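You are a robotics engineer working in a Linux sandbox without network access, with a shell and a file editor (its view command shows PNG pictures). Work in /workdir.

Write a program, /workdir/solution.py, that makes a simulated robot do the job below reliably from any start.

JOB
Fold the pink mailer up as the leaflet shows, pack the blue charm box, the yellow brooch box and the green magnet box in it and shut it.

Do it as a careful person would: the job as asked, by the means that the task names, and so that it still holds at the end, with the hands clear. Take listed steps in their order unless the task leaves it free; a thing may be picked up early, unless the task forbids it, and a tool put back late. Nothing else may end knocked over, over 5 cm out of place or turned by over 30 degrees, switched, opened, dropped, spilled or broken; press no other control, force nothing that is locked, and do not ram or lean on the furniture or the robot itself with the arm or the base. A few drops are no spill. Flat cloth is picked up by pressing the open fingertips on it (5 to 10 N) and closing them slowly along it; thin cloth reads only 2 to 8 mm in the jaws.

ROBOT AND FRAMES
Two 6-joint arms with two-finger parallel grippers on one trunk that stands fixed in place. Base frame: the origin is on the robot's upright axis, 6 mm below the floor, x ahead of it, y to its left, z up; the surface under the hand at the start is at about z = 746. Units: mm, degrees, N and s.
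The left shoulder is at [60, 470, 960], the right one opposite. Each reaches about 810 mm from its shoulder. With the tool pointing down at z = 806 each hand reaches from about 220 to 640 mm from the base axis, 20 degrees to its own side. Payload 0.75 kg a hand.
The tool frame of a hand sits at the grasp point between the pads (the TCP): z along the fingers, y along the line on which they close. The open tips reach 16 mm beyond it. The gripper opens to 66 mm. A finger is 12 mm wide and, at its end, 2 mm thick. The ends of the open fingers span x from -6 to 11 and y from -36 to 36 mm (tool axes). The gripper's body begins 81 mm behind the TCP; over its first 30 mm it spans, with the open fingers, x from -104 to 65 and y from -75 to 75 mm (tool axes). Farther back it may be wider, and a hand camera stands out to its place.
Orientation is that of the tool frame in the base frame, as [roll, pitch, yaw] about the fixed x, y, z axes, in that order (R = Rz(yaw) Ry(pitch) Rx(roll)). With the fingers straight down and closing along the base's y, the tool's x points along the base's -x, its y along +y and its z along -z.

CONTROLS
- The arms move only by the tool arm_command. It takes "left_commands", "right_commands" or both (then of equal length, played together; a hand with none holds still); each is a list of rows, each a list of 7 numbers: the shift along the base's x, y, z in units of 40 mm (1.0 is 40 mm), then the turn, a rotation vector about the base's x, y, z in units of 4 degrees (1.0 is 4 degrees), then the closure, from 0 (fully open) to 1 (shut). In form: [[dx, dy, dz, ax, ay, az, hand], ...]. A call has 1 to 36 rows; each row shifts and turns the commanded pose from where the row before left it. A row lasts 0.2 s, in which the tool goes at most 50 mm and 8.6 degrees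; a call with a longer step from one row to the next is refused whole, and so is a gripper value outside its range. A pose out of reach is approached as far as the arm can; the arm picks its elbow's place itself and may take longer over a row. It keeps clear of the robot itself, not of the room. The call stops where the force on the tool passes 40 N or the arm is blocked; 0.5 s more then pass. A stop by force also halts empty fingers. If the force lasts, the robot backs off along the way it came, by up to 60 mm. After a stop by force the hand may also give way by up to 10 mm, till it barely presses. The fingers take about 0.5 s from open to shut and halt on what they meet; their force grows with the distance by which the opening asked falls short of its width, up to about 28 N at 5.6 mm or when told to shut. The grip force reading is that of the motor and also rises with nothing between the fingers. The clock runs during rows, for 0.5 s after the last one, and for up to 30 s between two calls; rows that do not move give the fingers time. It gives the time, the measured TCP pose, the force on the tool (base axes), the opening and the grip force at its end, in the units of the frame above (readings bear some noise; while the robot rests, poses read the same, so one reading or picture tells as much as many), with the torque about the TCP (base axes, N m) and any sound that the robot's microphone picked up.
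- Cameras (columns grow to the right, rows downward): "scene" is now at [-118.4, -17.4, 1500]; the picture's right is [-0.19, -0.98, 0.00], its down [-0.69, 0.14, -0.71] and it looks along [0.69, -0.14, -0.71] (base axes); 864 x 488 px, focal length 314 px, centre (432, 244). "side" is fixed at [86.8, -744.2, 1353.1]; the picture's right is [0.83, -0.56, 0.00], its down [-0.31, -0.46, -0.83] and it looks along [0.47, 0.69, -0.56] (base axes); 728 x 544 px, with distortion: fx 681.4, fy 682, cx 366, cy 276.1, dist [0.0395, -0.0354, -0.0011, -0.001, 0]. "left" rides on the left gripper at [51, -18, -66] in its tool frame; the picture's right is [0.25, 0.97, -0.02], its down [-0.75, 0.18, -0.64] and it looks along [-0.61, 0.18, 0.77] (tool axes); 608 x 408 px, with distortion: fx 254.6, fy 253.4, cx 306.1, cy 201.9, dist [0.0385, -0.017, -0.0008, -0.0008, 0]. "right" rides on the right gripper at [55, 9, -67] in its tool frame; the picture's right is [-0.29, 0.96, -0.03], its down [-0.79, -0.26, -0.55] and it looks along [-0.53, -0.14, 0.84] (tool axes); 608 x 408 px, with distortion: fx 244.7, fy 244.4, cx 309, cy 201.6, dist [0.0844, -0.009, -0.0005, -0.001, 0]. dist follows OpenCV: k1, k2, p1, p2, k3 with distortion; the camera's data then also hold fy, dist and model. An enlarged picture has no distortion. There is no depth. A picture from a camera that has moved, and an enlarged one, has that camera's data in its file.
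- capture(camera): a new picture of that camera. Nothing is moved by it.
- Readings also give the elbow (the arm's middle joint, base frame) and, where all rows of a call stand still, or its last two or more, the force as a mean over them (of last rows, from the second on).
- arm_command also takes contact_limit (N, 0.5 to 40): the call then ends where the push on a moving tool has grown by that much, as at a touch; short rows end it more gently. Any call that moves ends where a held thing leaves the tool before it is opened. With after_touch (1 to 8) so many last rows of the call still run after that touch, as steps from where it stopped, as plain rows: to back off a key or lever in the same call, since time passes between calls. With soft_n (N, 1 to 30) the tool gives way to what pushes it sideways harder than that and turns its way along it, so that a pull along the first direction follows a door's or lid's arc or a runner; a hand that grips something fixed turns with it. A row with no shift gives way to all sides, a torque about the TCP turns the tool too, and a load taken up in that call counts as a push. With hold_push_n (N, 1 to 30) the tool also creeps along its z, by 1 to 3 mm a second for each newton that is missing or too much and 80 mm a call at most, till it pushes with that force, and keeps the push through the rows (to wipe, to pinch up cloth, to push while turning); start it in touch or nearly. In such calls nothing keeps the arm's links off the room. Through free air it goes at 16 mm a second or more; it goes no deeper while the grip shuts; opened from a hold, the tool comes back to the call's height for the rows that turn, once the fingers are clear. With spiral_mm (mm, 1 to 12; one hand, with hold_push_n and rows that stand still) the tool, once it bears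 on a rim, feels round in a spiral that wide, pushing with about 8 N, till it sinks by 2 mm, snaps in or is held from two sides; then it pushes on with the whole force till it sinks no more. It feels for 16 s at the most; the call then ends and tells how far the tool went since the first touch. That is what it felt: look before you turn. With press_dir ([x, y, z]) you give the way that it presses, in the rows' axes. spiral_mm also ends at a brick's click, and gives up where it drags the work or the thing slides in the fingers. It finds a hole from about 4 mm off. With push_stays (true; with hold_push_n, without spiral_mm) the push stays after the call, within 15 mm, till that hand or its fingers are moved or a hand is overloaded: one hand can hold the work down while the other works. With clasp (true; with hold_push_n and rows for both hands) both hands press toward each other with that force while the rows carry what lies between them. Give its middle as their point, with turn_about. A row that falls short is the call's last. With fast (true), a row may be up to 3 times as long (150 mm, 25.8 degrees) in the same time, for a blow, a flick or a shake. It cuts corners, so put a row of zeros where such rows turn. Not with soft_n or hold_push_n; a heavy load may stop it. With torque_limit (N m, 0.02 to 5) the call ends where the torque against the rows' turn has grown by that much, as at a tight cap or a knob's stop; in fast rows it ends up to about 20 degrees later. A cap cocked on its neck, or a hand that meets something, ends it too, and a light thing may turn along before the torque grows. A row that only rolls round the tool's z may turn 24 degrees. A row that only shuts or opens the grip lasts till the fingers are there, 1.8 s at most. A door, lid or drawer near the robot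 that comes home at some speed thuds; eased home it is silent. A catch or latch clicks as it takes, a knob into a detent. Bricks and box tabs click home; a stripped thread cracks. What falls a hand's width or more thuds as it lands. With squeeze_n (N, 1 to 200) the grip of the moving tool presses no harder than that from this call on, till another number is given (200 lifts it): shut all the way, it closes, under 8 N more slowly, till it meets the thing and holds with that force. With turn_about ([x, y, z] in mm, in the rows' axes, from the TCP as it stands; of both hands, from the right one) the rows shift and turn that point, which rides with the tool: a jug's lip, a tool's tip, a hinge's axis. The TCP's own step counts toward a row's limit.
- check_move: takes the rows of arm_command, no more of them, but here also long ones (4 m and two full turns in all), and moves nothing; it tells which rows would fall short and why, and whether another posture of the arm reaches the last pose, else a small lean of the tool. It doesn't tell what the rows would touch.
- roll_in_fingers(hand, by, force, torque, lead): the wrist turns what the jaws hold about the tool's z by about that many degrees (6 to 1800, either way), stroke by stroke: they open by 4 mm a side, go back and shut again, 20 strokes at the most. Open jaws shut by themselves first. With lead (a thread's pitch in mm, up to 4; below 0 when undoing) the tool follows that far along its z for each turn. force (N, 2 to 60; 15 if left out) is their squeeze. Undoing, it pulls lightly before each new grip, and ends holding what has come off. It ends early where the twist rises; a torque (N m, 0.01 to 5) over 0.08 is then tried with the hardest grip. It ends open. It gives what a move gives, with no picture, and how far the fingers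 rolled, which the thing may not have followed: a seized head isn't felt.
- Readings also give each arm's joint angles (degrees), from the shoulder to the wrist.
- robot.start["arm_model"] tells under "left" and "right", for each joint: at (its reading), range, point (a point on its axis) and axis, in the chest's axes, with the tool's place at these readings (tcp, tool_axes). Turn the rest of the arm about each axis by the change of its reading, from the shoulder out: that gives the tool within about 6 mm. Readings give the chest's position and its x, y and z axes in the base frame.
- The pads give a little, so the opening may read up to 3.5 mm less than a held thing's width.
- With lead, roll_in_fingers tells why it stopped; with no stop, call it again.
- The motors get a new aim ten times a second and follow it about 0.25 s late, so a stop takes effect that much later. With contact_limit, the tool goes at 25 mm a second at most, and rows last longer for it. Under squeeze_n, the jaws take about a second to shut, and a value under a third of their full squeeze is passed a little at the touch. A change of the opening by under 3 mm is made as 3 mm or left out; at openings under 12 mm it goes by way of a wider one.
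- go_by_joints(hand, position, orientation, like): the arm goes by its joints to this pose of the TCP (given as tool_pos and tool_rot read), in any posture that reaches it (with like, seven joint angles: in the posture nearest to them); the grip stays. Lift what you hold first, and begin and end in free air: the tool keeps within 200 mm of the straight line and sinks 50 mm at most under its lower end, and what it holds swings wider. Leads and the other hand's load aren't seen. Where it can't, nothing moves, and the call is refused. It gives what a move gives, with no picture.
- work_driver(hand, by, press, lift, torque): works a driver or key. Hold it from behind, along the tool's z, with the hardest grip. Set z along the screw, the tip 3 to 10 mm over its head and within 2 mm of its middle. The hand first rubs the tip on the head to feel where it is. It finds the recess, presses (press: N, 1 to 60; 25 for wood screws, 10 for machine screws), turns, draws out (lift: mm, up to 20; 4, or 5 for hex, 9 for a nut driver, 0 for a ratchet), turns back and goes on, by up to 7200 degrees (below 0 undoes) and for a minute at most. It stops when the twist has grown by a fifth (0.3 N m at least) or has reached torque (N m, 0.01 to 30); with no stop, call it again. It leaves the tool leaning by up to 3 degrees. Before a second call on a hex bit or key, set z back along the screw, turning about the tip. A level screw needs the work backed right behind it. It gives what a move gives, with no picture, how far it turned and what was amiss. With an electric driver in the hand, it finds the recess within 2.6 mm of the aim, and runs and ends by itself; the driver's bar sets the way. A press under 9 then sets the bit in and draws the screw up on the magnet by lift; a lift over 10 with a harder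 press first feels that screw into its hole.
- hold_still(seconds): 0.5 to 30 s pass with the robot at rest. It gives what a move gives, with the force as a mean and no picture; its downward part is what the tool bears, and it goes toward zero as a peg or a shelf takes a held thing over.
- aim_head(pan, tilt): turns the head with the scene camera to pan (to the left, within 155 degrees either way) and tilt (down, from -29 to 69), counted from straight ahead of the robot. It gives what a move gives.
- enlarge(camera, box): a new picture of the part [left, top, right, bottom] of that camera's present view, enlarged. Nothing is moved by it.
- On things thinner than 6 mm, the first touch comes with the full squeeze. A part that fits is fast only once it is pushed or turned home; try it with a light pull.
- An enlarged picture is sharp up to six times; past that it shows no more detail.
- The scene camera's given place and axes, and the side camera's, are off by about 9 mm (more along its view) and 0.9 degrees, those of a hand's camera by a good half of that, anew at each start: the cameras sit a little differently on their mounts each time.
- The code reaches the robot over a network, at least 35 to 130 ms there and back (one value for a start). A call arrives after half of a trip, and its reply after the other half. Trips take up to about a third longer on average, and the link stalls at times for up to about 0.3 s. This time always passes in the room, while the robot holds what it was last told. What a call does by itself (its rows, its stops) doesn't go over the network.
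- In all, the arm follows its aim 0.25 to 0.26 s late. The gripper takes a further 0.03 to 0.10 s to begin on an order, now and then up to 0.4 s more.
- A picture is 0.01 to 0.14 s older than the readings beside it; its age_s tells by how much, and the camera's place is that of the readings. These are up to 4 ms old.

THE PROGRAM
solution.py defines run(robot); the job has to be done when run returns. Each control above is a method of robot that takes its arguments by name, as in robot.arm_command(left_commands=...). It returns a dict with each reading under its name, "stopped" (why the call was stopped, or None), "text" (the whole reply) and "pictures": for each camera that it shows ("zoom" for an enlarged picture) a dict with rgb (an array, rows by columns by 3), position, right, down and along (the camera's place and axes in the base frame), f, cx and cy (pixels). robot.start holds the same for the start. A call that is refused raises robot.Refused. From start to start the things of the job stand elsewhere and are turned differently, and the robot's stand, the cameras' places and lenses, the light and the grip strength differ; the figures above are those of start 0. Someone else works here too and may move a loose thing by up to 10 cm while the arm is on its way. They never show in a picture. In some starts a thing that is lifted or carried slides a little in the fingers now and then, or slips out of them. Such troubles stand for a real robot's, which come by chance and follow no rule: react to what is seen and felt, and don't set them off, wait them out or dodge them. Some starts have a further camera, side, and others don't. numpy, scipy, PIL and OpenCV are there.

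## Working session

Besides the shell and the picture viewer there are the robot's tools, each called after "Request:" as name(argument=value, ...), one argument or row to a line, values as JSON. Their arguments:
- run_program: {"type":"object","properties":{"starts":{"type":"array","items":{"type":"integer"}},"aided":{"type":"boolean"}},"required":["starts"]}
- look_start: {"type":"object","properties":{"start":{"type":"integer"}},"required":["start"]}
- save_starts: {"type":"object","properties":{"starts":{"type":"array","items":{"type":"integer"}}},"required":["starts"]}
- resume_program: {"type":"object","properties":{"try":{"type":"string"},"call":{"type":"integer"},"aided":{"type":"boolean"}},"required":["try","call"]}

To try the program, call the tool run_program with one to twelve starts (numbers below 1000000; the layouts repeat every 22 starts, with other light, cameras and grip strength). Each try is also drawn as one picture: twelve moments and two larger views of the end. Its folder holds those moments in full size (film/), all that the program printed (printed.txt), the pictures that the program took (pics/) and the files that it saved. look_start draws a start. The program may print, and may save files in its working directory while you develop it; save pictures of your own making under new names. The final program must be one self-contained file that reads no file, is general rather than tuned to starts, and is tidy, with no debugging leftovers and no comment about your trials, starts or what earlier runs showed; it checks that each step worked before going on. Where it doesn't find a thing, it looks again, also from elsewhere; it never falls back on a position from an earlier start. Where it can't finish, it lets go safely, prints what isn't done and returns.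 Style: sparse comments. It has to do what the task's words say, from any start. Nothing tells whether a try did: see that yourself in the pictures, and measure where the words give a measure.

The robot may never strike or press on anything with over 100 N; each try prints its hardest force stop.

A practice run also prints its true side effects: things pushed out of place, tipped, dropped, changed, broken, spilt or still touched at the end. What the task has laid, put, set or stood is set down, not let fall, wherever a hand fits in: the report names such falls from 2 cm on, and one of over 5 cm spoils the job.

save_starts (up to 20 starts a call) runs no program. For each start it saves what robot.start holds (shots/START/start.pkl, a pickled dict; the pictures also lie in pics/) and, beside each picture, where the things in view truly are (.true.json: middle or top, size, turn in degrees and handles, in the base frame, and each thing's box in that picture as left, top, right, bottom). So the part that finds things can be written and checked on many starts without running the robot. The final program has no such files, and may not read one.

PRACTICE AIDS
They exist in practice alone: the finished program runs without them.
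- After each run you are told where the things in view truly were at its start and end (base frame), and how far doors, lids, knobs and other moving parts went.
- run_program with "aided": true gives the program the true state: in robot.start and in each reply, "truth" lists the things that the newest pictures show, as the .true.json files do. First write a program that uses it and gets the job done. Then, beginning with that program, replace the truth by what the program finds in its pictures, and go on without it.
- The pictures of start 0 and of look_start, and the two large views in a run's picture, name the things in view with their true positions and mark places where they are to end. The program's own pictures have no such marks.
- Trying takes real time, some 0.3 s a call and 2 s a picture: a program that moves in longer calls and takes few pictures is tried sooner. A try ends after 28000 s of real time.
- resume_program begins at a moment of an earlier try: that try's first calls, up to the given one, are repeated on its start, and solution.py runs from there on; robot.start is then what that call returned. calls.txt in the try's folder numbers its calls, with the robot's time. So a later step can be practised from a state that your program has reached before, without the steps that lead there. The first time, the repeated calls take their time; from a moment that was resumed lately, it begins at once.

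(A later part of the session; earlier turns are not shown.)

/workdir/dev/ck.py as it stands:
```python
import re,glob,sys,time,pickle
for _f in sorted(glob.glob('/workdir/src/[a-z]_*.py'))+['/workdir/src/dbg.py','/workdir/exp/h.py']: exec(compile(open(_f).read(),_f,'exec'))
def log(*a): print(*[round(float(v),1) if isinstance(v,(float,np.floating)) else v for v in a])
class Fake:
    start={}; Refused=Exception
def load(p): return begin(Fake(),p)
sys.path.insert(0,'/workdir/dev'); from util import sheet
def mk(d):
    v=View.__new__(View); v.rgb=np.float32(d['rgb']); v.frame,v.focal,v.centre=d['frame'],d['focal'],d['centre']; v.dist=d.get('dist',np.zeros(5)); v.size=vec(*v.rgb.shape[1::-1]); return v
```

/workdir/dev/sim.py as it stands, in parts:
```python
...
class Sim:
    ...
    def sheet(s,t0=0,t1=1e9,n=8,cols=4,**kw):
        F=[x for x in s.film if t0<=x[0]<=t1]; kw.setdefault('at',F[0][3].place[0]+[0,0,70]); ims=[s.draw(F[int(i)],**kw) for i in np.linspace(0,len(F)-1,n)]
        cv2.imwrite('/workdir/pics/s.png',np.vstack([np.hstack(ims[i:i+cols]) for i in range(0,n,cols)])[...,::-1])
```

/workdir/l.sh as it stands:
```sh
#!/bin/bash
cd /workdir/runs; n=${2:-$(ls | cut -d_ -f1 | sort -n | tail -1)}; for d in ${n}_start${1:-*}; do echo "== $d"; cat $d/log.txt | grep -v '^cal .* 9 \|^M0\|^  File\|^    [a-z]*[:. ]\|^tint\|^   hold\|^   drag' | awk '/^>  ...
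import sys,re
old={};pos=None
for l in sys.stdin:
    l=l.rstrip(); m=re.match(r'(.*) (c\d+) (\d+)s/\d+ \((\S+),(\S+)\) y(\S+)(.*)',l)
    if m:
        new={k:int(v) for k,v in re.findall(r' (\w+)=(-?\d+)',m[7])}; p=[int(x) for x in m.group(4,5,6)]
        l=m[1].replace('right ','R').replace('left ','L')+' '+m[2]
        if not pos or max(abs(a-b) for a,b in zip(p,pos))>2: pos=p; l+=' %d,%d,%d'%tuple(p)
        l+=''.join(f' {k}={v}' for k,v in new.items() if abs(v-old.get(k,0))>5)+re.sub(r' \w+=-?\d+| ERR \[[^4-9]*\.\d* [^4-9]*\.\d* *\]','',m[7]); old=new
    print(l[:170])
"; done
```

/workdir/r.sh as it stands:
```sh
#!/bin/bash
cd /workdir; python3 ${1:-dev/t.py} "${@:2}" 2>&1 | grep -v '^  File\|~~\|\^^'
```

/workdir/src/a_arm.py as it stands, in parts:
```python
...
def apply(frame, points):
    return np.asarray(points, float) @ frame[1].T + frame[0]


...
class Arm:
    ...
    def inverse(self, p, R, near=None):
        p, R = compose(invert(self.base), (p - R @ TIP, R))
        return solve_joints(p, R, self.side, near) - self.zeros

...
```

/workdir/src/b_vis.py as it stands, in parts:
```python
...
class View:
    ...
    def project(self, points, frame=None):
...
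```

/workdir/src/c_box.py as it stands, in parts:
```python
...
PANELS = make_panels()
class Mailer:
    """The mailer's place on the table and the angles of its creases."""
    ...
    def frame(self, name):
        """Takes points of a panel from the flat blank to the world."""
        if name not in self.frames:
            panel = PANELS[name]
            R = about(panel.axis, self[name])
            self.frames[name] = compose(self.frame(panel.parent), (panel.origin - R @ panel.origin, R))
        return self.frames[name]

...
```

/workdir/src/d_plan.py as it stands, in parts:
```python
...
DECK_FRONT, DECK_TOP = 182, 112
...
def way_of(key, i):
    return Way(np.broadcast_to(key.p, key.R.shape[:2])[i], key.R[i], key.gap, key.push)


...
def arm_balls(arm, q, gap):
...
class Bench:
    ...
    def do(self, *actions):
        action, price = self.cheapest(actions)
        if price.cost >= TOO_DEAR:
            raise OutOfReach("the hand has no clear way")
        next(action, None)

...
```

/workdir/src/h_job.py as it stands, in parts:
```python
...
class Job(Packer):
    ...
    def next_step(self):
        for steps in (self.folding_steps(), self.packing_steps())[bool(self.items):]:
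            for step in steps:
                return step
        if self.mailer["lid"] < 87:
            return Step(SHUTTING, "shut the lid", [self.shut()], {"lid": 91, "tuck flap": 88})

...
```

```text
truly, parts that move: pink mailer front wall turns from 90 (shut) to 0 (open) degrees: 0 at the start, -0.1 to 147.7 on the way, 89.4 at the end; pink mailer left front ear turns from 90 (shut) to 0 (open) degrees: -0 at the start, -26.9 to 150.5 on the way, 89.5 at the end; pink mailer left outer wall turns from 90 (shut) to 0 (open) degrees: -0 at the start, -9.5 to 90.4 on the way, 89.6 at the end; pink mailer left inner wall turns from 90 (shut) to 0 (open) degrees: 0 at the start, 0 to 111.6 on the way, 99.3 at the end; pink mailer right front ear turns from 90 (shut) to 0 (open) degrees: -0 at the start, -26.9 to 151.4 on the way, 89.5 at the end; pink mailer left wall top turns from 90 (shut) to 0 (open) degrees: 0 at the start, -1 to 96.1 on the way, 79.9 at the end; pink mailer right outer wall turns from 90 (shut) to 0 (open) degrees: -0 at the start, -0.1 to 90.4 on the way, 89.6 at the end; pink mailer back wall turns from 90 (shut) to 0 (open) degrees: -0 at the start, -0.3 to 92.1 on the way, 90.9 at the end
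The mailer is folded, packed and shut.

start 52: the program ran to its end; ended at 1591 s after 587 calls; force stops 0; side effects: none; picture: runs/080_start52/film.png
truly, at the start (base frame, mm): pink mailer middle [382.0, -273.0, 749.0], turned -105.0 degrees; blue charm box middle [364.0, 36.0, 761.0], turned 144.0 degrees; pink mailer inside top [386.0, -275.0, 750.0], turned -105.0 degrees; yellow brooch box middle [371.0, 111.0, 761.0], turned -3.0 degrees; green magnet box middle [364.0, 187.0, 761.0], turned -46.0 degrees; white order tray middle [371.0, 116.0, 753.0], turned 175.0 degrees; pink mailer left inner wall middle [433.0, -86.0, 749.0], turned to 0.0 degrees (shut 90.0, open 0.0); pink mailer front wall middle [297.0, -250.0, 749.0], turned to 0.0 degrees (shut 90.0, open 0.0); pink mailer left front ear middle [329.0, -140.0, 749.0], turned to -0.0 degrees (shut 90.0, open 0.0); pink mailer left outer wall middle [415.0, -153.0, 749.0], turned to -0.0 degrees (shut 90.0, open 0.0); pink mailer left wall top middle [424.0, -119.0, 749.0], turned to 0.0 degrees (shut 90.0, open 0.0); pink mailer back wall middle [467.0, -297.0, 749.0], turned to -0.0 degrees (shut 90.0, open 0.0); pink mailer left back ear middle [496.0, -185.0, 749.0], turned to 0.0 degrees (shut 90.0, open 0.0); apple doll arm middle [525.0, 192.0, 768.0], turned -93.0 degrees; pink mailer right front ear middle [268.0, -362.0, 749.0], turned to -0.0 degrees (shut 90.0, open 0.0); pink mailer right outer wall middle [349.0, -394.0, 749.0], turned to -0.0 degrees (shut 90.0, open 0.0)
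truly, at the end (base frame, mm): pink mailer middle [418.0, -203.0, 749.0], turned 92.0 degrees; blue charm box middle [417.0, -257.0, 760.0], turned 180.0 degrees; pink mailer inside top [414.0, -203.0, 750.0], turned 92.0 degrees; yellow brooch box middle [411.0, -150.0, 760.0], turned 1.0 degrees; green magnet box middle [411.0, -202.0, 760.0], turned -179.0 degrees; pink mailer left wall top middle [420.0, -293.0, 812.0], turned to 79.8 degrees (shut 90.0, open 0.0); pink mailer left back ear middle [389.0, -294.0, 779.0], turned to 89.5 degrees (shut 90.0, open 0.0); pink mailer left outer wall middle [420.0, -296.0, 781.0], turned to 89.6 degrees (shut 90.0, open 0.0); pink mailer left lid wing middle [419.0, -285.0, 786.0], turned to 89.1 degrees (shut 90.0, open 0.0); pink mailer left inner wall middle [420.0, -289.0, 782.0], turned to 99.5 degrees (shut 90.0, open 0.0); pink mailer left front ear middle [452.0, -292.0, 779.0], turned to 89.5 degrees (shut 90.0, open 0.0); pink mailer lid middle [417.0, -203.0, 810.0], turned to 91.5 degrees (shut 90.0, open 0.0); pink mailer back wall middle [362.0, -204.0, 780.0], turned to 90.9 degrees (shut 90.0, open 0.0); round doll plinth middle [589.0, 377.0, 806.0], turned -93.0 degrees; white petticoat middle [624.0, 517.0, 763.0], turned -93.0 degrees; pink doll bodice middle [541.0, 266.0, 772.0], turned -93.0 degrees
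truly, parts that move: pink mailer left inner wall turns from 90 (shut) to 0 (open) degrees: 0 at the start, 0 to 110.9 on the way, 99.5 at the end; pink mailer front wall turns from 90 (shut) to 0 (open) degrees: 0 at the start, 0 to 149.4 on the way, 89.4 at the end; pink mailer left front ear turns from 90 (shut) to 0 (open) degrees: -0 at the start, -32 to 149.4 on the way, 89.5 at the end; pink mailer left outer wall turns from 90 (shut) to 0 (open) degrees: -0 at the start, -4.2 to 90.4 on the way, 89.6 at the end; pink mailer left wall top turns from 90 (shut) to 0 (open) degrees: 0 at the start, -0.3 to 98.6 on the way, 79.8 at the end; pink mailer back wall turns from 90 (shut) to 0 (open) degrees: -0 at the start, -0.6 to 92.1 on the way, 90.9 at the end; pink mailer left back ear turns from 90 (shut) to 0 (open) degrees: 0 at the start, -75.8 to 153 on the way, 89.5 at the end; pink mailer right front ear turns from 90 (shut) to 0 (open) degrees: -0 at the start, -32 to 151.3 on the way, 89.5 at the end
The mailer is folded, packed and shut.

start 53: the program ran to its end; ended at 398 s after 165 calls; force stops 0; side effects: none; picture: runs/080_start53/film.png
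truly, at the start (base frame, mm): pink mailer middle [449.0, -196.0, 747.0], turned -124.0 degrees; blue charm box middle [423.0, 126.0, 759.0], turned -150.0 degrees; pink mailer inside top [453.0, -198.0, 749.0], turned -124.0 degrees; yellow brooch box middle [387.0, 268.0, 759.0], turned -67.0 degrees; green magnet box middle [423.0, 197.0, 759.0], turned 13.0 degrees; pink mailer front wall middle [377.0, -147.0, 747.0], turned to 0.0 degrees (shut 90.0, open 0.0); pink mailer right front ear middle [313.0, -243.0, 747.0], turned to -0.0 degrees (shut 90.0, open 0.0); pink mailer left front ear middle [441.0, -52.0, 747.0], turned to -0.0 degrees (shut 90.0, open 0.0); pink mailer right outer wall middle [380.0, -300.0, 747.0], turned to -0.0 degrees (shut 90.0, open 0.0); pink mailer left outer wall middle [519.0, -92.0, 747.0], turned to -0.0 degrees (shut 90.0, open 0.0); pink mailer right wall top middle [360.0, -329.0, 747.0], turned to 0.0 degrees (shut 90.0, open 0.0); white order tray middle [409.0, 194.0, 752.0], turned -154.0 degrees; pink mailer left wall top middle [538.0, -63.0, 747.0], turned to 0.0 degrees (shut 90.0, open 0.0); pink mailer back wall middle [523.0, -245.0, 747.0], turned to -0.0 degrees (shut 90.0, open 0.0); pink mailer right inner wall middle [341.0, -357.0, 747.0], turned to 0.0 degrees (shut 90.0, open 0.0); pink mailer right back ear middle [457.0, -340.0, 747.0], turned to 0.0 degrees (shut 90.0, open 0.0)
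truly, at the end (base frame, mm): pink mailer middle [443.0, -214.0, 747.0], turned -107.0 degrees; blue charm box middle [423.0, 126.0, 759.0], turned -150.0 degrees; pink mailer inside top [447.0, -215.0, 749.0], turned -107.0 degrees; yellow brooch box middle [387.0, 268.0, 759.0], turned -67.0 degrees; green magnet box middle [423.0, 197.0, 759.0], turned 13.0 degrees; pink mailer right inner wall middle [388.0, -400.0, 747.0], turned to -0.0 degrees (shut 90.0, open 0.0); pink mailer right wall top middle [398.0, -367.0, 747.0], turned to 0.3 degrees (shut 90.0, open 0.0); pink mailer right outer wall middle [408.0, -334.0, 747.0], turned to 0.0 degrees (shut 90.0, open 0.0); pink mailer right front ear middle [327.0, -299.0, 748.0], turned to 1.2 degrees (shut 90.0, open 0.0); pink mailer right back ear middle [493.0, -349.0, 747.0], turned to 0.0 degrees (shut 90.0, open 0.0); pink doll bodice middle [570.0, 391.0, 772.0], turned -89.0 degrees; pink mailer right lid wing middle [581.0, -364.0, 747.0], turned to 0.0 degrees (shut 90.0, open 0.0); round doll plinth middle [611.0, 508.0, 804.0], turned -89.0 degrees; pink mailer front wall middle [359.0, -189.0, 748.0], turned to 0.8 degrees (shut 90.0, open 0.0); apple doll arm middle [559.0, 314.0, 768.0], turned -89.0 degrees; pink mailer back wall middle [528.0, -239.0, 747.0], turned to -0.0 degrees (shut 90.0, open 0.0)
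truly, parts that move: pink mailer front wall turns from 90 (shut) to 0 (open) degrees: 0 at the start, -0.1 to 2.2 on the way, 0.8 at the end; pink mailer right front ear turns from 90 (shut) to 0 (open) degrees: -0 at the start, -0 to 1.2 on the way, 1.2 at the end; pink mailer left front ear turns from 90 (shut) to 0 (open) degrees: -0 at the start, -0 to -0 on the way, -0 at the end; pink mailer right outer wall turns from 90 (shut) to 0 (open) degrees: -0 at the start, -0 to -0 on the way, 0 at the end; pink mailer left outer wall turns from 90 (shut) to 0 (open) degrees: -0 at the start, -0.1 to -0 on the way, -0 at the end; pink mailer right wall top turns from 90 (shut) to 0 (open) degrees: 0 at the start, 0 to 0.3 on the way, 0.3 at the end; pink mailer left wall top turns from 90 (shut) to 0 (open) degrees: 0 at the start, -0.2 to 0 on the way, -0.1 at the end; pink mailer back wall turns from 90 (shut) to 0 (open) degrees: -0 at the start, -0 to -0 on the way, -0 at the end
Setback: could not prise the front wall
Not done: could not prise the front wall. The mailer is not folded or packed or shut.

start 54: the program ran to its end; ended at 1527 s after 560 calls; force stops 0; side effects: none; picture: runs/080_start54/film.png
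truly, at the start (base frame, mm): pink mailer middle [334.0, -254.0, 745.0], turned -146.0 degrees; blue charm box middle [521.0, -2.0, 756.0], turned 43.0 degrees; pink mailer inside top [336.0, -257.0, 746.0], turned -146.0 degrees; yellow brooch box middle [446.0, 15.0, 756.0], turned -136.0 degrees; green magnet box middle [348.0, 4.0, 756.0], turned -22.0 degrees; pink mailer back wall middle [383.0, -327.0, 745.0], turned to -0.0 degrees (shut 90.0, open 0.0); pink mailer left back ear middle [478.0, -261.0, 745.0], turned to 0.0 degrees (shut 90.0, open 0.0); pink mailer left outer wall middle [438.0, -184.0, 745.0], turned to -0.0 degrees (shut 90.0, open 0.0); pink mailer lid middle [431.0, -398.0, 745.0], turned to -0.0 degrees (shut 90.0, open 0.0); pink mailer left lid wing middle [519.0, -340.0, 745.0], turned to 0.0 degrees (shut 90.0, open 0.0); pink mailer left wall top middle [467.0, -164.0, 745.0], turned to 0.0 degrees (shut 90.0, open 0.0); pink mailer right back ear middle [287.0, -390.0, 745.0], turned to 0.0 degrees (shut 90.0, open 0.0); pink mailer front wall middle [285.0, -181.0, 745.0], turned to 0.0 degrees (shut 90.0, open 0.0); pink mailer right outer wall middle [230.0, -323.0, 745.0], turned to -0.0 degrees (shut 90.0, open 0.0); pink mailer left front ear middle [381.0, -118.0, 745.0], turned to -0.0 degrees (shut 90.0, open 0.0); pink mailer left inner wall middle [495.0, -145.0, 745.0], turned to 0.0 degrees (shut 90.0, open 0.0)
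truly, at the end (base frame, mm): pink mailer middle [414.0, -174.0, 745.0], turned 103.0 degrees; blue charm box middle [411.0, -175.0, 755.0], turned -166.0 degrees; pink mailer inside top [410.0, -175.0, 746.0], turned 103.0 degrees; yellow brooch box middle [398.0, -130.0, 755.0], turned 17.0 degrees; green magnet box middle [423.0, -228.0, 755.0], turned 11.0 degrees; pink mailer left wall top middle [433.0, -262.0, 808.0], turned to 79.9 degrees (shut 90.0, open 0.0); pink mailer left back ear middle [403.0, -269.0, 774.0], turned to 89.5 degrees (shut 90.0, open 0.0); pink mailer left outer wall middle [434.0, -266.0, 776.0], turned to 89.6 degrees (shut 90.0, open 0.0); pink mailer left lid wing middle [430.0, -255.0, 782.0], turned to 89.1 degrees (shut 90.0, open 0.0); pink mailer left inner wall middle [432.0, -259.0, 778.0], turned to 99.4 degrees (shut 90.0, open 0.0); pink mailer left front ear middle [464.0, -255.0, 775.0], turned to 89.5 degrees (shut 90.0, open 0.0); pink mailer lid middle [413.0, -175.0, 805.0], turned to 91.5 degrees (shut 90.0, open 0.0); pink mailer back wall middle [359.0, -187.0, 776.0], turned to 90.9 degrees (shut 90.0, open 0.0); teal t-shirt middle [452.0, -745.0, 765.0], its own corners (two of the hem, then the upper outer ends) [[397.0, -756.0, 746.0], [457.0, -741.0, 745.0], [469.0, -813.0, 744.0], [436.0, -623.0, 745.0]], the middle of its top edge [504.0, -722.0, 745.0], 22% lying open; pink mailer tuck flap middle [466.0, -163.0, 775.0], turned to 88.1 degrees (shut 90.0, open 0.0); pink mailer front wall middle [469.0, -162.0, 776.0], turned to 89.4 degrees (shut 90.0, open 0.0)
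truly, parts that move: pink mailer back wall turns from 90 (shut) to 0 (open) degrees: -0 at the start, -0.2 to 91.8 on the way, 90.9 at the end; pink mailer left back ear turns from 90 (shut) to 0 (open) degrees: 0 at the start, -63.7 to 153.5 on the way, 89.5 at the end; pink mailer left outer wall turns from 90 (shut) to 0 (open) degrees: -0 at the start, -10.7 to 90.4 on the way, 89.6 at the end; pink mailer lid turns from 90 (shut) to 0 (open) degrees: -0 at the start, -90.4 to 91.5 on the way, 91.5 at the end; pink mailer left lid wing turns from 90 (shut) to 0 (open) degrees: 0 at the start, 0 to 147.6 on the way, 89.1 at the end; pink mailer left wall top turns from 90 (shut) to 0 (open) degrees: 0 at the start, -0.4 to 98.8 on the way, 79.9 at the end; pink mailer right back ear turns from 90 (shut) to 0 (open) degrees: 0 at the start, -61.7 to 154.2 on the way, 89.5 at the end; pink mailer front wall turns from 90 (shut) to 0 (open) degrees: 0 at the start, 0 to 147.3 on the way, 89.4 at the end
Setback: the hand has no clear way
The mailer is folded, packed and shut.
```

```bash
cd /workdir; for s in 44 46 48; do ./l.sh $s 080 | awk '/^==/{print} /place left side/{p=1} p' | grep -v 'gripped\|rocked\|^   stop\|^   ! .*stopped in' | cut -c1-130 | head -24; done
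```

```text
== 080_start44
  place left side 10.44 [ 405. -160.    0.] -168.0
 c252 406,-159,-168 [tuck is 0] [Lw is 1]
  place left side -18.63 [ 406.  -159.1    0. ] -168.0
prise Linner wall c259 [tuck is 0] [Rt is 95] [Ri is 85]
prise Linner wall c274 Li=17 [tuck is 0] [Rt is 94] [Ri is 86]
fold Lback ear c286 Lbe=-4 Lw=2 [Rt is 94] [Ri is 86]
fold Lback ear c298 tuck=-9 [lid is -6] [tuck is 0] [Rt is 94] [Ri is 86]
fold Lback ear c310 [lid is -6] [tuck is 0] [Rt is 94] [Ri is 86]
fold Lback ear c322 [lid is -6] [tuck is 0] [Rt is 94] [Ri is 86]
TROUBLE could not fold the left back ear
== 080_start46
  place left side 63.87 [ 405. -160.    0.] -168.0
 c296 405,-160,-168 [tuck is 0]
  place left side 20.9 [ 405.  -160.5    0. ] -167.82
prise Linner wall c303 [Rt is 95] [Ri is 85]
prise Linner wall c317 Li=14 [Rt is 95] [Ri is 85]
   travel short 12.24
TROUBLE the right arm was stopped in row 6 (right hand): the force on the tool passed its limit at 40 N (the readings are from aft
   travel short 10.42
TROUBLE the mailer cannot be made out
TROUBLE the mailer cannot be made out
TROUBLE the mailer cannot be made out
== 080_start48
  place left side 10.41 [ 405. -160.    0.] -168.0
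 c398 407,-163,-168
  place left side -24.2 [ 406.9 -163.1    0. ] -168.0
prise Linner wall c405 [Rt is 95] [Ri is 85]
prise Linner wall c419 Li=14 [Rt is 95] [Ri is 85]
fold Lback ear c431 Lbe=45 [Rt is 95] [Ri is 85]
TROUBLE the hand has no clear way
fold Lback ear c436 406,-157,-168 [Lbe is 44]
  place left side 350.99 [ 405. -205.    0.] 180.0
fold Lfront ear c448 407,-202,180 Lbe=45
  place left side 340.73 [ 407.  -202.2    0. ] 179.75
fold Lback ear c455 [Rt is 95] [Ri is 85]
TROUBLE the hand has no clear way
fold Lback ear c460 405,-197,180
  place left side 397.03 [ 405.3 -196.8    0. ] 179.93
fold Lback ear c467 [Rt is 95] [Ri is 85]
TROUBLE the hand has no clear way
fold Lback ear c472 403,-191,180
  place left side 398.02 [ 402.6 -191.2    0. ] 179.68
fold Lback ear c479 [Rt is 95] [Ri is 85]
TROUBLE the hand has no clear way
fold Lback ear c484 400,-186,180
  place left side 400.31 [ 400.1 -186.2    0. ] 179.85
```

```bash
cd /workdir && for s in 44 46 47 48 50 51 52 54; do echo "$s: $(awk '/place left side/{p=1} p' runs/080_start$s/log.txt | grep -v 'gripped\|rocked\|hold' | awk '/^> /{n=$0} /^  c/&&n~/back ear/{print} /travel|TROUBLE|plan/&&n~/back ear/{print}' | sed -E 's/ [0-9]+s\/[0-9]+//; s/ (tuck|L[itwo]|Lfe|Rw)=-?[0-9]+//g; s/ \[R[ti] is [0-9]+\]//g; s/ \[tuck is 0\]//' | cut -c1-90 | head -3 | tr '\n' '|')"; grep -h -B1 -m1 '> fold the left back ear' runs/080_start$s/log.txt | head -1 | cut -c1-100; done
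cat > dev/t.py <<'E'
from ck import *
ims=[];names=[]
for s,c in ((44,274),(44,286),(44,298),(48,431)):
    d=pickle.load(open(f'/workdir/runs/080_start{s}/v{c}.pkl','rb')); m=Mailer(*d['est'])
    for v in d['views']:
        V=mk(v); im=np.uint8(255*(V.rgb/255)**.8).copy()
        for n,p in PANELS.items(): cv2.polylines(im,[np.int32(V.project(apply(m.frame(n),p.outline)))],True,(0,255,0) if n=='left back ear' else (255,255,0),1)
        ims.append(im); names.append(f'{s} {c}')
sheet(ims[2:],'/workdir/pics/s.png',2,640,names[2:])
E
./r.sh
```

```text
44:   c286 (407,-157) y-168 lid=-9 Lbe=-4 ERR [-2.6  0.1]|  c298 (407,-157) y-168 Lbe=-4 ERR [-3.1  0.1] [lid is -6]|  c310 (407,-157) y-168 Lbe=-4 ERR [-3.2  0.1] [lid is -6]|
  c274 730s/1294 (407,-157) y-167 lid=-10 tuck=-6 Lfe=-11 Lbe=-32 Lo=2 Lt=-2 Li=17 Lw=-4 Rw=-2 ERR [
46:    travel short 12.24|TROUBLE the right arm was stopped in row 6 (right hand): the force on the tool passed its |   travel short 10.42|
  c317 846s/1460 (406,-159) y-167 lid=-52 tuck=-5 Lfe=-15 Lbe=-42 Lo=3 Li=14 Lw=-2 [Rt is 95] [Ri is
47:   c297 (397,-112) y-156 lid=-53 Lbe=41 ag 0.84 0.94|  c309 (397,-112) y-156 lid=-52 Lbe=93|
  c285 805s/1427 (394,-113) y-156 lid=-53 tuck=-4 Lfe=-13 Lbe=-42 Lo=5 Lt=-6 Li=15 ERR [-2.6  0.1] [
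48:   c431 (408,-162) y-167 lid=-9 Lbe=45|TROUBLE the hand has no clear way|  c436 (406,-157) y-168 lid=-9 [Lbe is 44]|
  c419 1113s/1884 (408,-162) y-167 lid=-14 tuck=4 Lfe=-14 Lbe=-34 Lo=2 Li=14 Lw=2 [Rt is 95] [Ri is 
50:   c322 (409,-163) y-167 lid=-52 Lbe=25 ag 0.80 0.95|  c350 (408,-163) y-167 lid=-52 Lbe=93 ag 0.83 0.97|
  c310 856s/1495 (407,-162) y-167 lid=-52 tuck=-2 Lfe=-9 Lbe=-43 Lo=3 Lt=3 Li=-3 Lw=2 Rw=2 ag 0.83 0
51:   c302 (409,-175) y-168 lid=-49 Lbe=32 ag 0.83 0.95 ERR [ 2.5 -0.3]|  c328 (408,-174) y-168 lid=-49 Lbe=93|
  c290 771s/1360 (405,-174) y-168 lid=-51 tuck=-2 Lfe=-11 Lbe=-32 Lo=2 Lt=-6 Li=10 [Rt is 95] [Ri is
52:   c325 (407,-157) y-169 lid=-49 Lbe=45 ag 0.81 0.96 ERR [2.  0.4]|  c337 (406,-157) y-168 lid=-49 ag 0.84 0.96 [Rw is 1]|
  c313 886s/1551 (405,-157) y-168 lid=-51 tuck=-3 Lfe=-15 Lbe=-41 Li=17 Lw=2 [Rt is 95] [Ri is 85]
54:   c347 (407,-191) y-169 lid=-49 Lbe=45 ag 0.80 0.95 ERR [ 2.2 -2.1]|  c359 (406,-190) y-169 lid=-49 Lbe=93 ag 0.79 0.96|
  c335 904s/1516 (403,-190) y-168 lid=-50 tuck=-3 Lfe=-10 Lbe=-31 Lo=2 Lt=-3 Li=18 Rw=2 [Rt is 95] [
```

View /workdir/pics/s.png

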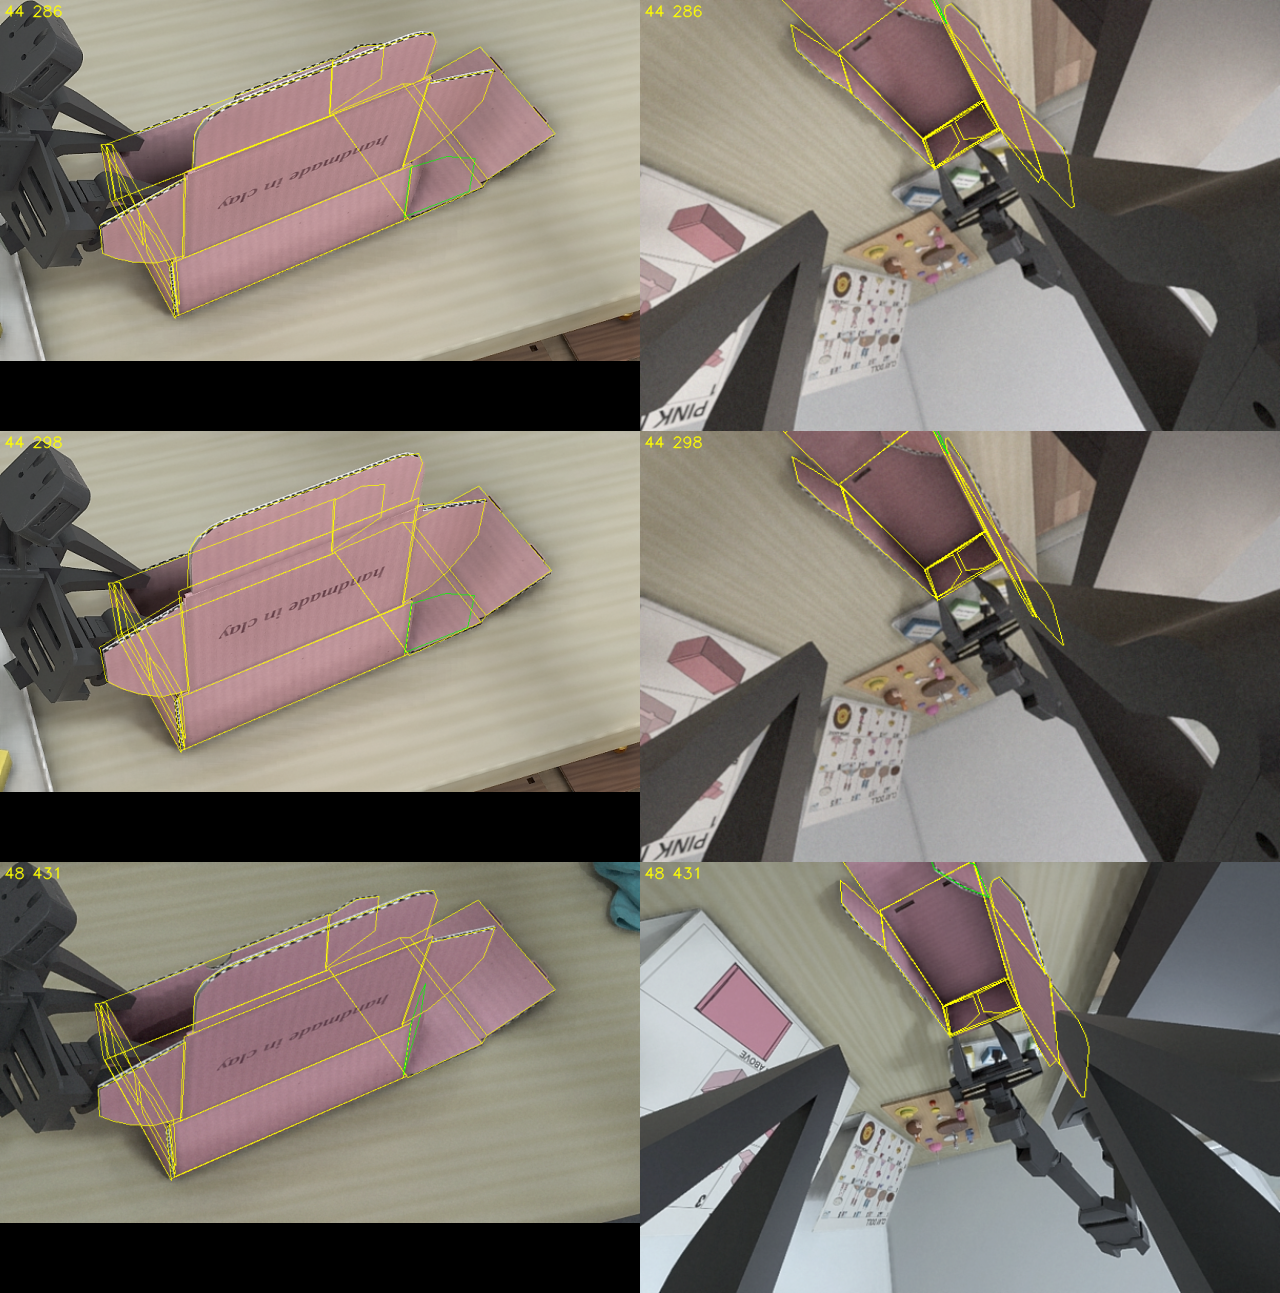

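```bash
cd /workdir && ./l.sh 44 080 | awk '/place back wall/{p=1} /place right side/{p=0} p' | grep -v 'gripped\|rocked\|^   ! .*stopped in' | cut -c1-110; ./l.sh 48 080 | awk '/place right side/{exit} {print}' | grep -v 'gripped\|rocked\|^   ! .*stopped in\|^   stop' | cut -c1-125; for s in 45 49 53; do ./l.sh $s 080 | cut -c1-150 | uniq | awk '/out of reach/{n++; if(n>3) next} {print}' | head -22; done
```

```text
  place back wall -12.39 [ 401.3 -218.3    0. ] 4.09
prise lid c125 402,-218,4 Rw=17 [Lbe is 1] [Lt is -0]
fold back wall c140 395,-221,3 B=86 lid=-47 Lbe=-28 Rbe=-24
  place back wall 290.58 [ 393.8 -220.3    0. ] 2.59
   plan r 86@-84 86@-85 85@-89:138 85@-86:206 85@-86:321[18/30 fing(413,-383,113)] 85@-86:257 89@-80:132 92@-7
   stop [-3.2, 1.3, -0.1] [-2.6, -0.1, 0.6]
TROUBLE the right arm was stopped in row 24 (right hand): the force on the tool passed its limit at 40 N (the 
fold back wall c217 376,-216,-1 B=98 lid=-26 Lw=-12 Ro=44 Ri=11 [B is 89] [lid is -12] [Ro is 40] [Ri is 18] [
== 080_start48
 c28 356,-179,-17
  place front wall 424.61 [ 350. -180.    0.] -2.0
 c37 362,-189,-7
  place front wall 131.37 [ 360. -255.    0.] 22.0
 c46 363,-241,17
  place front wall 71.37 [ 363.  -240.7    0. ] 17.0
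 c67
prise front wall c74
prise front wall c104
prise front wall c134 F=16
raise front wall c146 366,-241,18 F=74
crease front wall c159 Lfe=-16 Rfe=-16
  place back wall 14.0 [ 350. -205.    0.] -12.0
prise lid c163 360,-232,18
 c175 352,-206,-13
  place back wall -18.99 [ 352.4 -205.6    0. ] -12.5
prise lid c182
prise lid c196 Rw=17
fold back wall c212 347,-207,-14 B=87 lid=-46 Lbe=-30 Rbe=-27 Rw=2
== 080_start45
 c28 340,-199,-7
  place front wall 26.6 [ 380. -150.    0.] -38.0
 c37 375,-147,-34
  place front wall 25.04 [ 375.5 -147.3    0. ] -33.75
 c58
prise front wall c65
   ! 68 ["right hand out of reach, approached as far as the arm can: row 2 (row 2: the arm would meet the robot's body; short by 3.0 mm an
   ! 69 ["right hand out of reach, approached as far as the arm can: row 1 (row 1: the arm would meet the robot's body; short by 21.0 mm a
   ! 70 ["right hand out of reach, approached as far as the arm can: row 1 (row 1: the arm would meet the robot's body; short by 30.0 mm a
TROUBLE the right arm cannot follow its path
   travel short 130.11
   miss [ 82.1  35.3  97.4 -36.8  95.3  48.5] [  1.1   0.9 101.2  34.1  84.9 -90.1] [-163.6  173.1 -154.5] [-1.2, -10.2, 1.2]
   miss [ 67.9   1.1 126.5 -44.2  60.1  29.9] [  1.1   0.9 101.2  34.1  84.9 -90.1] [ -96.   116.1 -104.2] [3.2, 8.5, -1.5]
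   miss [ 25.9 -19.  131.5  13.5  39.  -60.3] [  1.1   0.9 101.2  34.1  84.9 -90.1] [-41.9  51.9 -52.4] [0.8, 1.1, -6.2]
   miss [  -6.9   -0.5  106.4   48.4   83.  -109. ] [  1.1   0.9 101.2  34.1  84.9 -90.1] [11.2 -5.9 14.6] [-8.5, 1.1, -3.6]
TROUBLE the right hand does not get to its aim
   miss [ -13.3   30.    62.6   60.8  125.1 -103.3] [  1.1   0.9 101.2  34.1  84.9 -90.1] [ 62.6 -58.4  74.2] [-14.6, 3.4, -3.9]
   miss [ -13.3   30.3   62.2   60.9  125.4 -103. ] [  1.1   0.9 101.2  34.1  84.9 -90.1] [ 63.  -59.   74.1] [-14.5, 4.1, -4.2]
prise front wall c88 373,-144,-33
  place front wall 29.5 [ 372.9 -144.2    0. ] -33.33
prise front wall c96
== 080_start49
 c29 309,-225,-10
  place front wall 59.13 [ 380. -165.    0.] -38.0
 c38 362,-142,-51 Li=8 [Lbe is 0]
  place front wall 59.13 [ 380. -165.    0.] -38.0
 c47 378,-168,-39
  place front wall 59.13 [ 380. -165.    0.] -38.0
 c68
prise front wall c75 [Lbe is 0] [Li is 0]
   ! 79 ["right hand out of reach, approached as far as the arm can: row 2 (row 2: the arm would meet the robot's body; short by 4.0 mm an
   ! 80 ["right hand out of reach, approached as far as the arm can: row 1 (row 1: the arm would meet the robot's body; short by 11.0 mm a
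   ! 83 ["right hand out of reach, approached as far as the arm can: row 11 (row 11: the arm would meet the robot's body; short by 3.0 mm
TROUBLE the edge of the front wall cannot be felt
prise front wall c112
  place front wall 34.92 [ 377.8 -169.2    0. ] -38.5
prise front wall c119 [Lbe is 0] [Li is 0]
prise front wall c159 [Lbe is 0] [Li is 0]
TROUBLE the edge of the front wall cannot be felt
prise front wall c196
  place front wall 41.14 [ 378.3 -169.2    0. ] -38.5
prise front wall c203 [Lbe is 0] [Li is 0]
TROUBLE the edge of the front wall cannot be felt
== 080_start53
 c29 441,-213,-35
  place front wall 11.05 [ 410. -240.    0.] -8.0
 c38 433,-230,-18
  place front wall -18.95 [ 432.6 -230.4    0. ] -18.0
 c59
prise front wall c66
prise front wall c88
prise front wall c114
prise front wall c140
prise front wall c162
TROUBLE could not prise the front wall
```

```bash
cd /workdir && grep -h 'gripped\|rocked' runs/080_start53/log.txt | cut -c7-110; echo; grep -h 'gripped\|rocked' runs/080_start48/log.txt | head -6| cut -c7-110; echo; ./l.sh 44 080 | awk '/c140/{p=1} /c217/{p=0} p' | grep -v 'gripped\|rocked\|^   ! .*stopped in' | cut -c1-110 | head -14; ./l.sh 48 080 | awk '/c212/{p=1} /place left/{p=0} p' | grep -v 'gripped\|rocked\|^   ! .*stopped in\|^   stop' | cut -c1-125
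cat > dev/u.py <<'E'
from ck import *
import ck
NAMES=['fing'] * 48 + ['rail'] * 7 + ['motor', 'mount', 'mount', 'cam', 'wrist', 'wrist'] + ['fore'] * 3
class Stop(Exception): pass
def log_plan(b, arm, keys, picks, costs):
    oc,orr,_=arm_balls(b.left,b.left.goal,b.left.gap)
    for k,i,c in list(zip(keys,picks,costs))[SL]:
        w=way_of(k,i); q=arm.inverse(w.p,w.R); C,r,_=arm_balls(arm,q,k.gap)
        deck=np.maximum(C[:,0]-DECK_FRONT-arm.base[0][0],C[:,2]-DECK_TOP)-r
        D=np.linalg.norm(C[:,None]-oc,axis=2)-r[:,None]-orr; a,o=np.unravel_index(D.argmin(),D.shape)
        print('   ',w.p.round(),round(c),'deck',NAMES[deck.argmin()],C[deck.argmin()].round(),round(deck.min()),'left',NAMES[a],NAMES[o],round(D.min()),q.round(),w.R[:,0].round(1))
    raise Stop
ck.log_plan=log_plan
SL=eval('np.s_[%s]'%sys.argv[1])
for c in sys.argv[2:]:
    j=load(c); print(c,j.right.base[0].round(),j.next_step().name)
    try: j.do(*j.next_step().actions)
    except Stop: pass
E
./r.sh dev/u.py 1::5 080_start45/c65 080_start49/c75 080_start53/c66
```

```text
gripped -0.48 4.84 [1.6 0.2] -43.76 [-43.5   2. ] 9.0 [3.5, -1.1, 18.7]
gripped -0.41 2.01 [1.1 0.4] -64.13 [-63.9   2. ] 16.2 [5.4, 1.6, 26.0]
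rocked 53.2 0.1 [-14  -3  24] 0.0
gripped -0.74 5.16 [1.4 0.2] -43.63 [-43.5   2.1] 8.7 [0.4, -4.2, 18.6]
gripped -0.37 4.76 [1.4 0.5] -62.22 [-61.5   2.1] 15.9 [1.1, -0.3, 21.3]
rocked 53.6 0.0 [-13  -3  23] 0.2
gripped -0.54 6.35 [1.2 0.2] -42.68 [-42.2   1.9] 8.3 [0.7, -6.9, 17.5]
gripped -0.39 4.24 [1.6 0.5] -62.71 [-61.8   1.9] 16.5 [3.2, -0.9, 25.4]
rocked 54.7 0.0 [-12  -3  24] 1.1
gripped -0.6 6.17 [1.3 0.4] -43.43 [-42.9   2.3] 7.6 [5.4, -0.1, 17.4]
gripped -0.4 1.36 [1.1 0.3] -64.95 [-64.9   2.1] 16.0 [3.6, 2.0, 22.3]
rocked 53.8 0.1 [-13  -3  24] 0.8

gripped 0.48 7.18 [1.8 1. ] -42.15 [-40.9   3.1] 7.9 [1.3, -2.6, 16.0]
gripped 0.33 9.23 [3.5 0.9] -57.78 [-53.9   3. ] 2.0 [5.9, -0.2, 12.5]
rocked 52.4 0.0 [-15  -5  28] 0.0
gripped 0.41 9.6 [2.4 1.4] -42.54 [-41.4   3.2] 8.1 [2.6, -0.9, 15.8]
gripped 0.33 6.19 [2.2 1. ] -60.96 [-59.7   3.3] 16.2 [-0.8, -2.1, 19.4]
rocked 58.0 10.4 [-18  -7  31] 39.9

fold back wall c140 395,-221,3 B=86 lid=-47 Lbe=-28 Rbe=-24
  place right side -18.04 [ 394.6 -221.3    0. ] 2.84
prise Rinner wall c154 Ri=16
fold Rback ear c166 Rbe=34
fold Rback ear c178
fold Rfront ear c191
raise Router wall c203 Ro=50
  place back wall 290.58 [ 393.8 -220.3    0. ] 2.59
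   plan r 86@-84 86@-85 85@-89:138 85@-86:206 85@-86:321[18/30 fing(413,-383,113)] 85@-86:257 89@-80:132 92@-7
   stop [-3.2, 1.3, -0.1] [-2.6, -0.1, 0.6]
TROUBLE the right arm was stopped in row 24 (right hand): the force on the tool passed its limit at 40 N (the 
fold back wall c212 347,-207,-14 B=87 lid=-46 Lbe=-30 Rbe=-27 Rw=2
  place right side 34.28 [ 346.8 -207.     0. ] -13.75
prise Rinner wall c226 Ri=15
fold Rback ear c238 Rbe=13
fold Rback ear c251 Rbe=94
fold Rfront ear c264
TROUBLE the right arm was stopped in row 6 (right hand): the force on the tool passed its limit at 44 N (the readings are fro
raise Router wall c276 345,-202,-14
  place right side 135.66 [ 345.1 -201.6    0. ] -13.5
raise Router wall c283
TROUBLE the right arm was stopped in row 6 (right hand): the force on the tool passed its limit at 43 N (the readings are fro
raise Router wall c295 342,-195,-13
  place right side 135.38 [ 342.1 -195.1    0. ] -13.08
raise Router wall c302
TROUBLE the right arm was stopped in row 6 (right hand): the force on the tool passed its limit at 48 N (the readings are fro
raise Router wall c314 339,-191,-13 Rt=-9 Ri=21 [Rt is -0] [Ri is 15]
  place back wall -28.27 [ 339.1 -190.7    0. ] -12.58
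fold back wall c321
TROUBLE the right arm was stopped in row 25 (right hand): the force on the tool passed its limit at 41 N (the readings are fr
fold back wall c335 330,-185,-14 B=102 lid=-26 Rfe=93 Rw=-15 [B is 92] [lid is -10] [Rt is -0] [Ri is 15] [Rw is 2]
  place right side 224.53 [ 410. -285.    0.] -17.0
raise Router wall c347 411,-282,-17 B=86 lid=-15 Lw=-3 [lid is -11] [Rt is -0] [Ri is 15]
  place right side 156.48 [ 411.5 -282.4    0. ] -17.0
raise Router wall c354 [Lfe is -15]
raise Router wall c366 Ro=50 [Ri is 20]
   ! 378 ['heard: click, click']
roll Rinner wall in c382
prise Linner wall c386
080_start45/c65 [   1.   -1. -740.] prise the front wall
    [ 247. -182.    4.] 55 deck rail [ 204. -118.   94.] 4 left mount fing 126 [ 61.  31. 110.  -4.  54.  11.] [-0.6 -0.8  0.3]
    [ 248. -182.    3.] 15 deck rail [ 214. -124.  101.] 14 left mount fing 124 [ 57.  31. 111.   3.  53.   2.] [-0.5 -0.8  0.3]
080_start49/c75 [  -7.   -7. -736.] prise the front wall
    [ 247. -192.    4.] 15 deck rail [ 200. -136.   97.] 7 left mount fing 148 [ 60.  28. 117.  -9.  42.  17.] [-0.6 -0.8  0.1]
    [ 247. -192.    3.] 2 deck rail [ 209. -144.  104.] 16 left mount fing 146 [ 56.  27. 118.   1.  41.   5.] [-0.6 -0.8  0.1]
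080_start53/c66 [  -6.  -11. -745.] prise the front wall
    [ 319. -300.    4.] 0 deck rail [ 252. -274.   98.] 57 left mount fing 164 [ 40.  19. 130. -15.  25. -22.] [-0.3 -1.   0. ]
    [ 319. -300.    3.] 0 deck rail [ 263. -278.  105.] 69 left mount fing 161 [ 36.  21. 127.  -2.  30. -38.] [-0.3 -1.   0. ]
```

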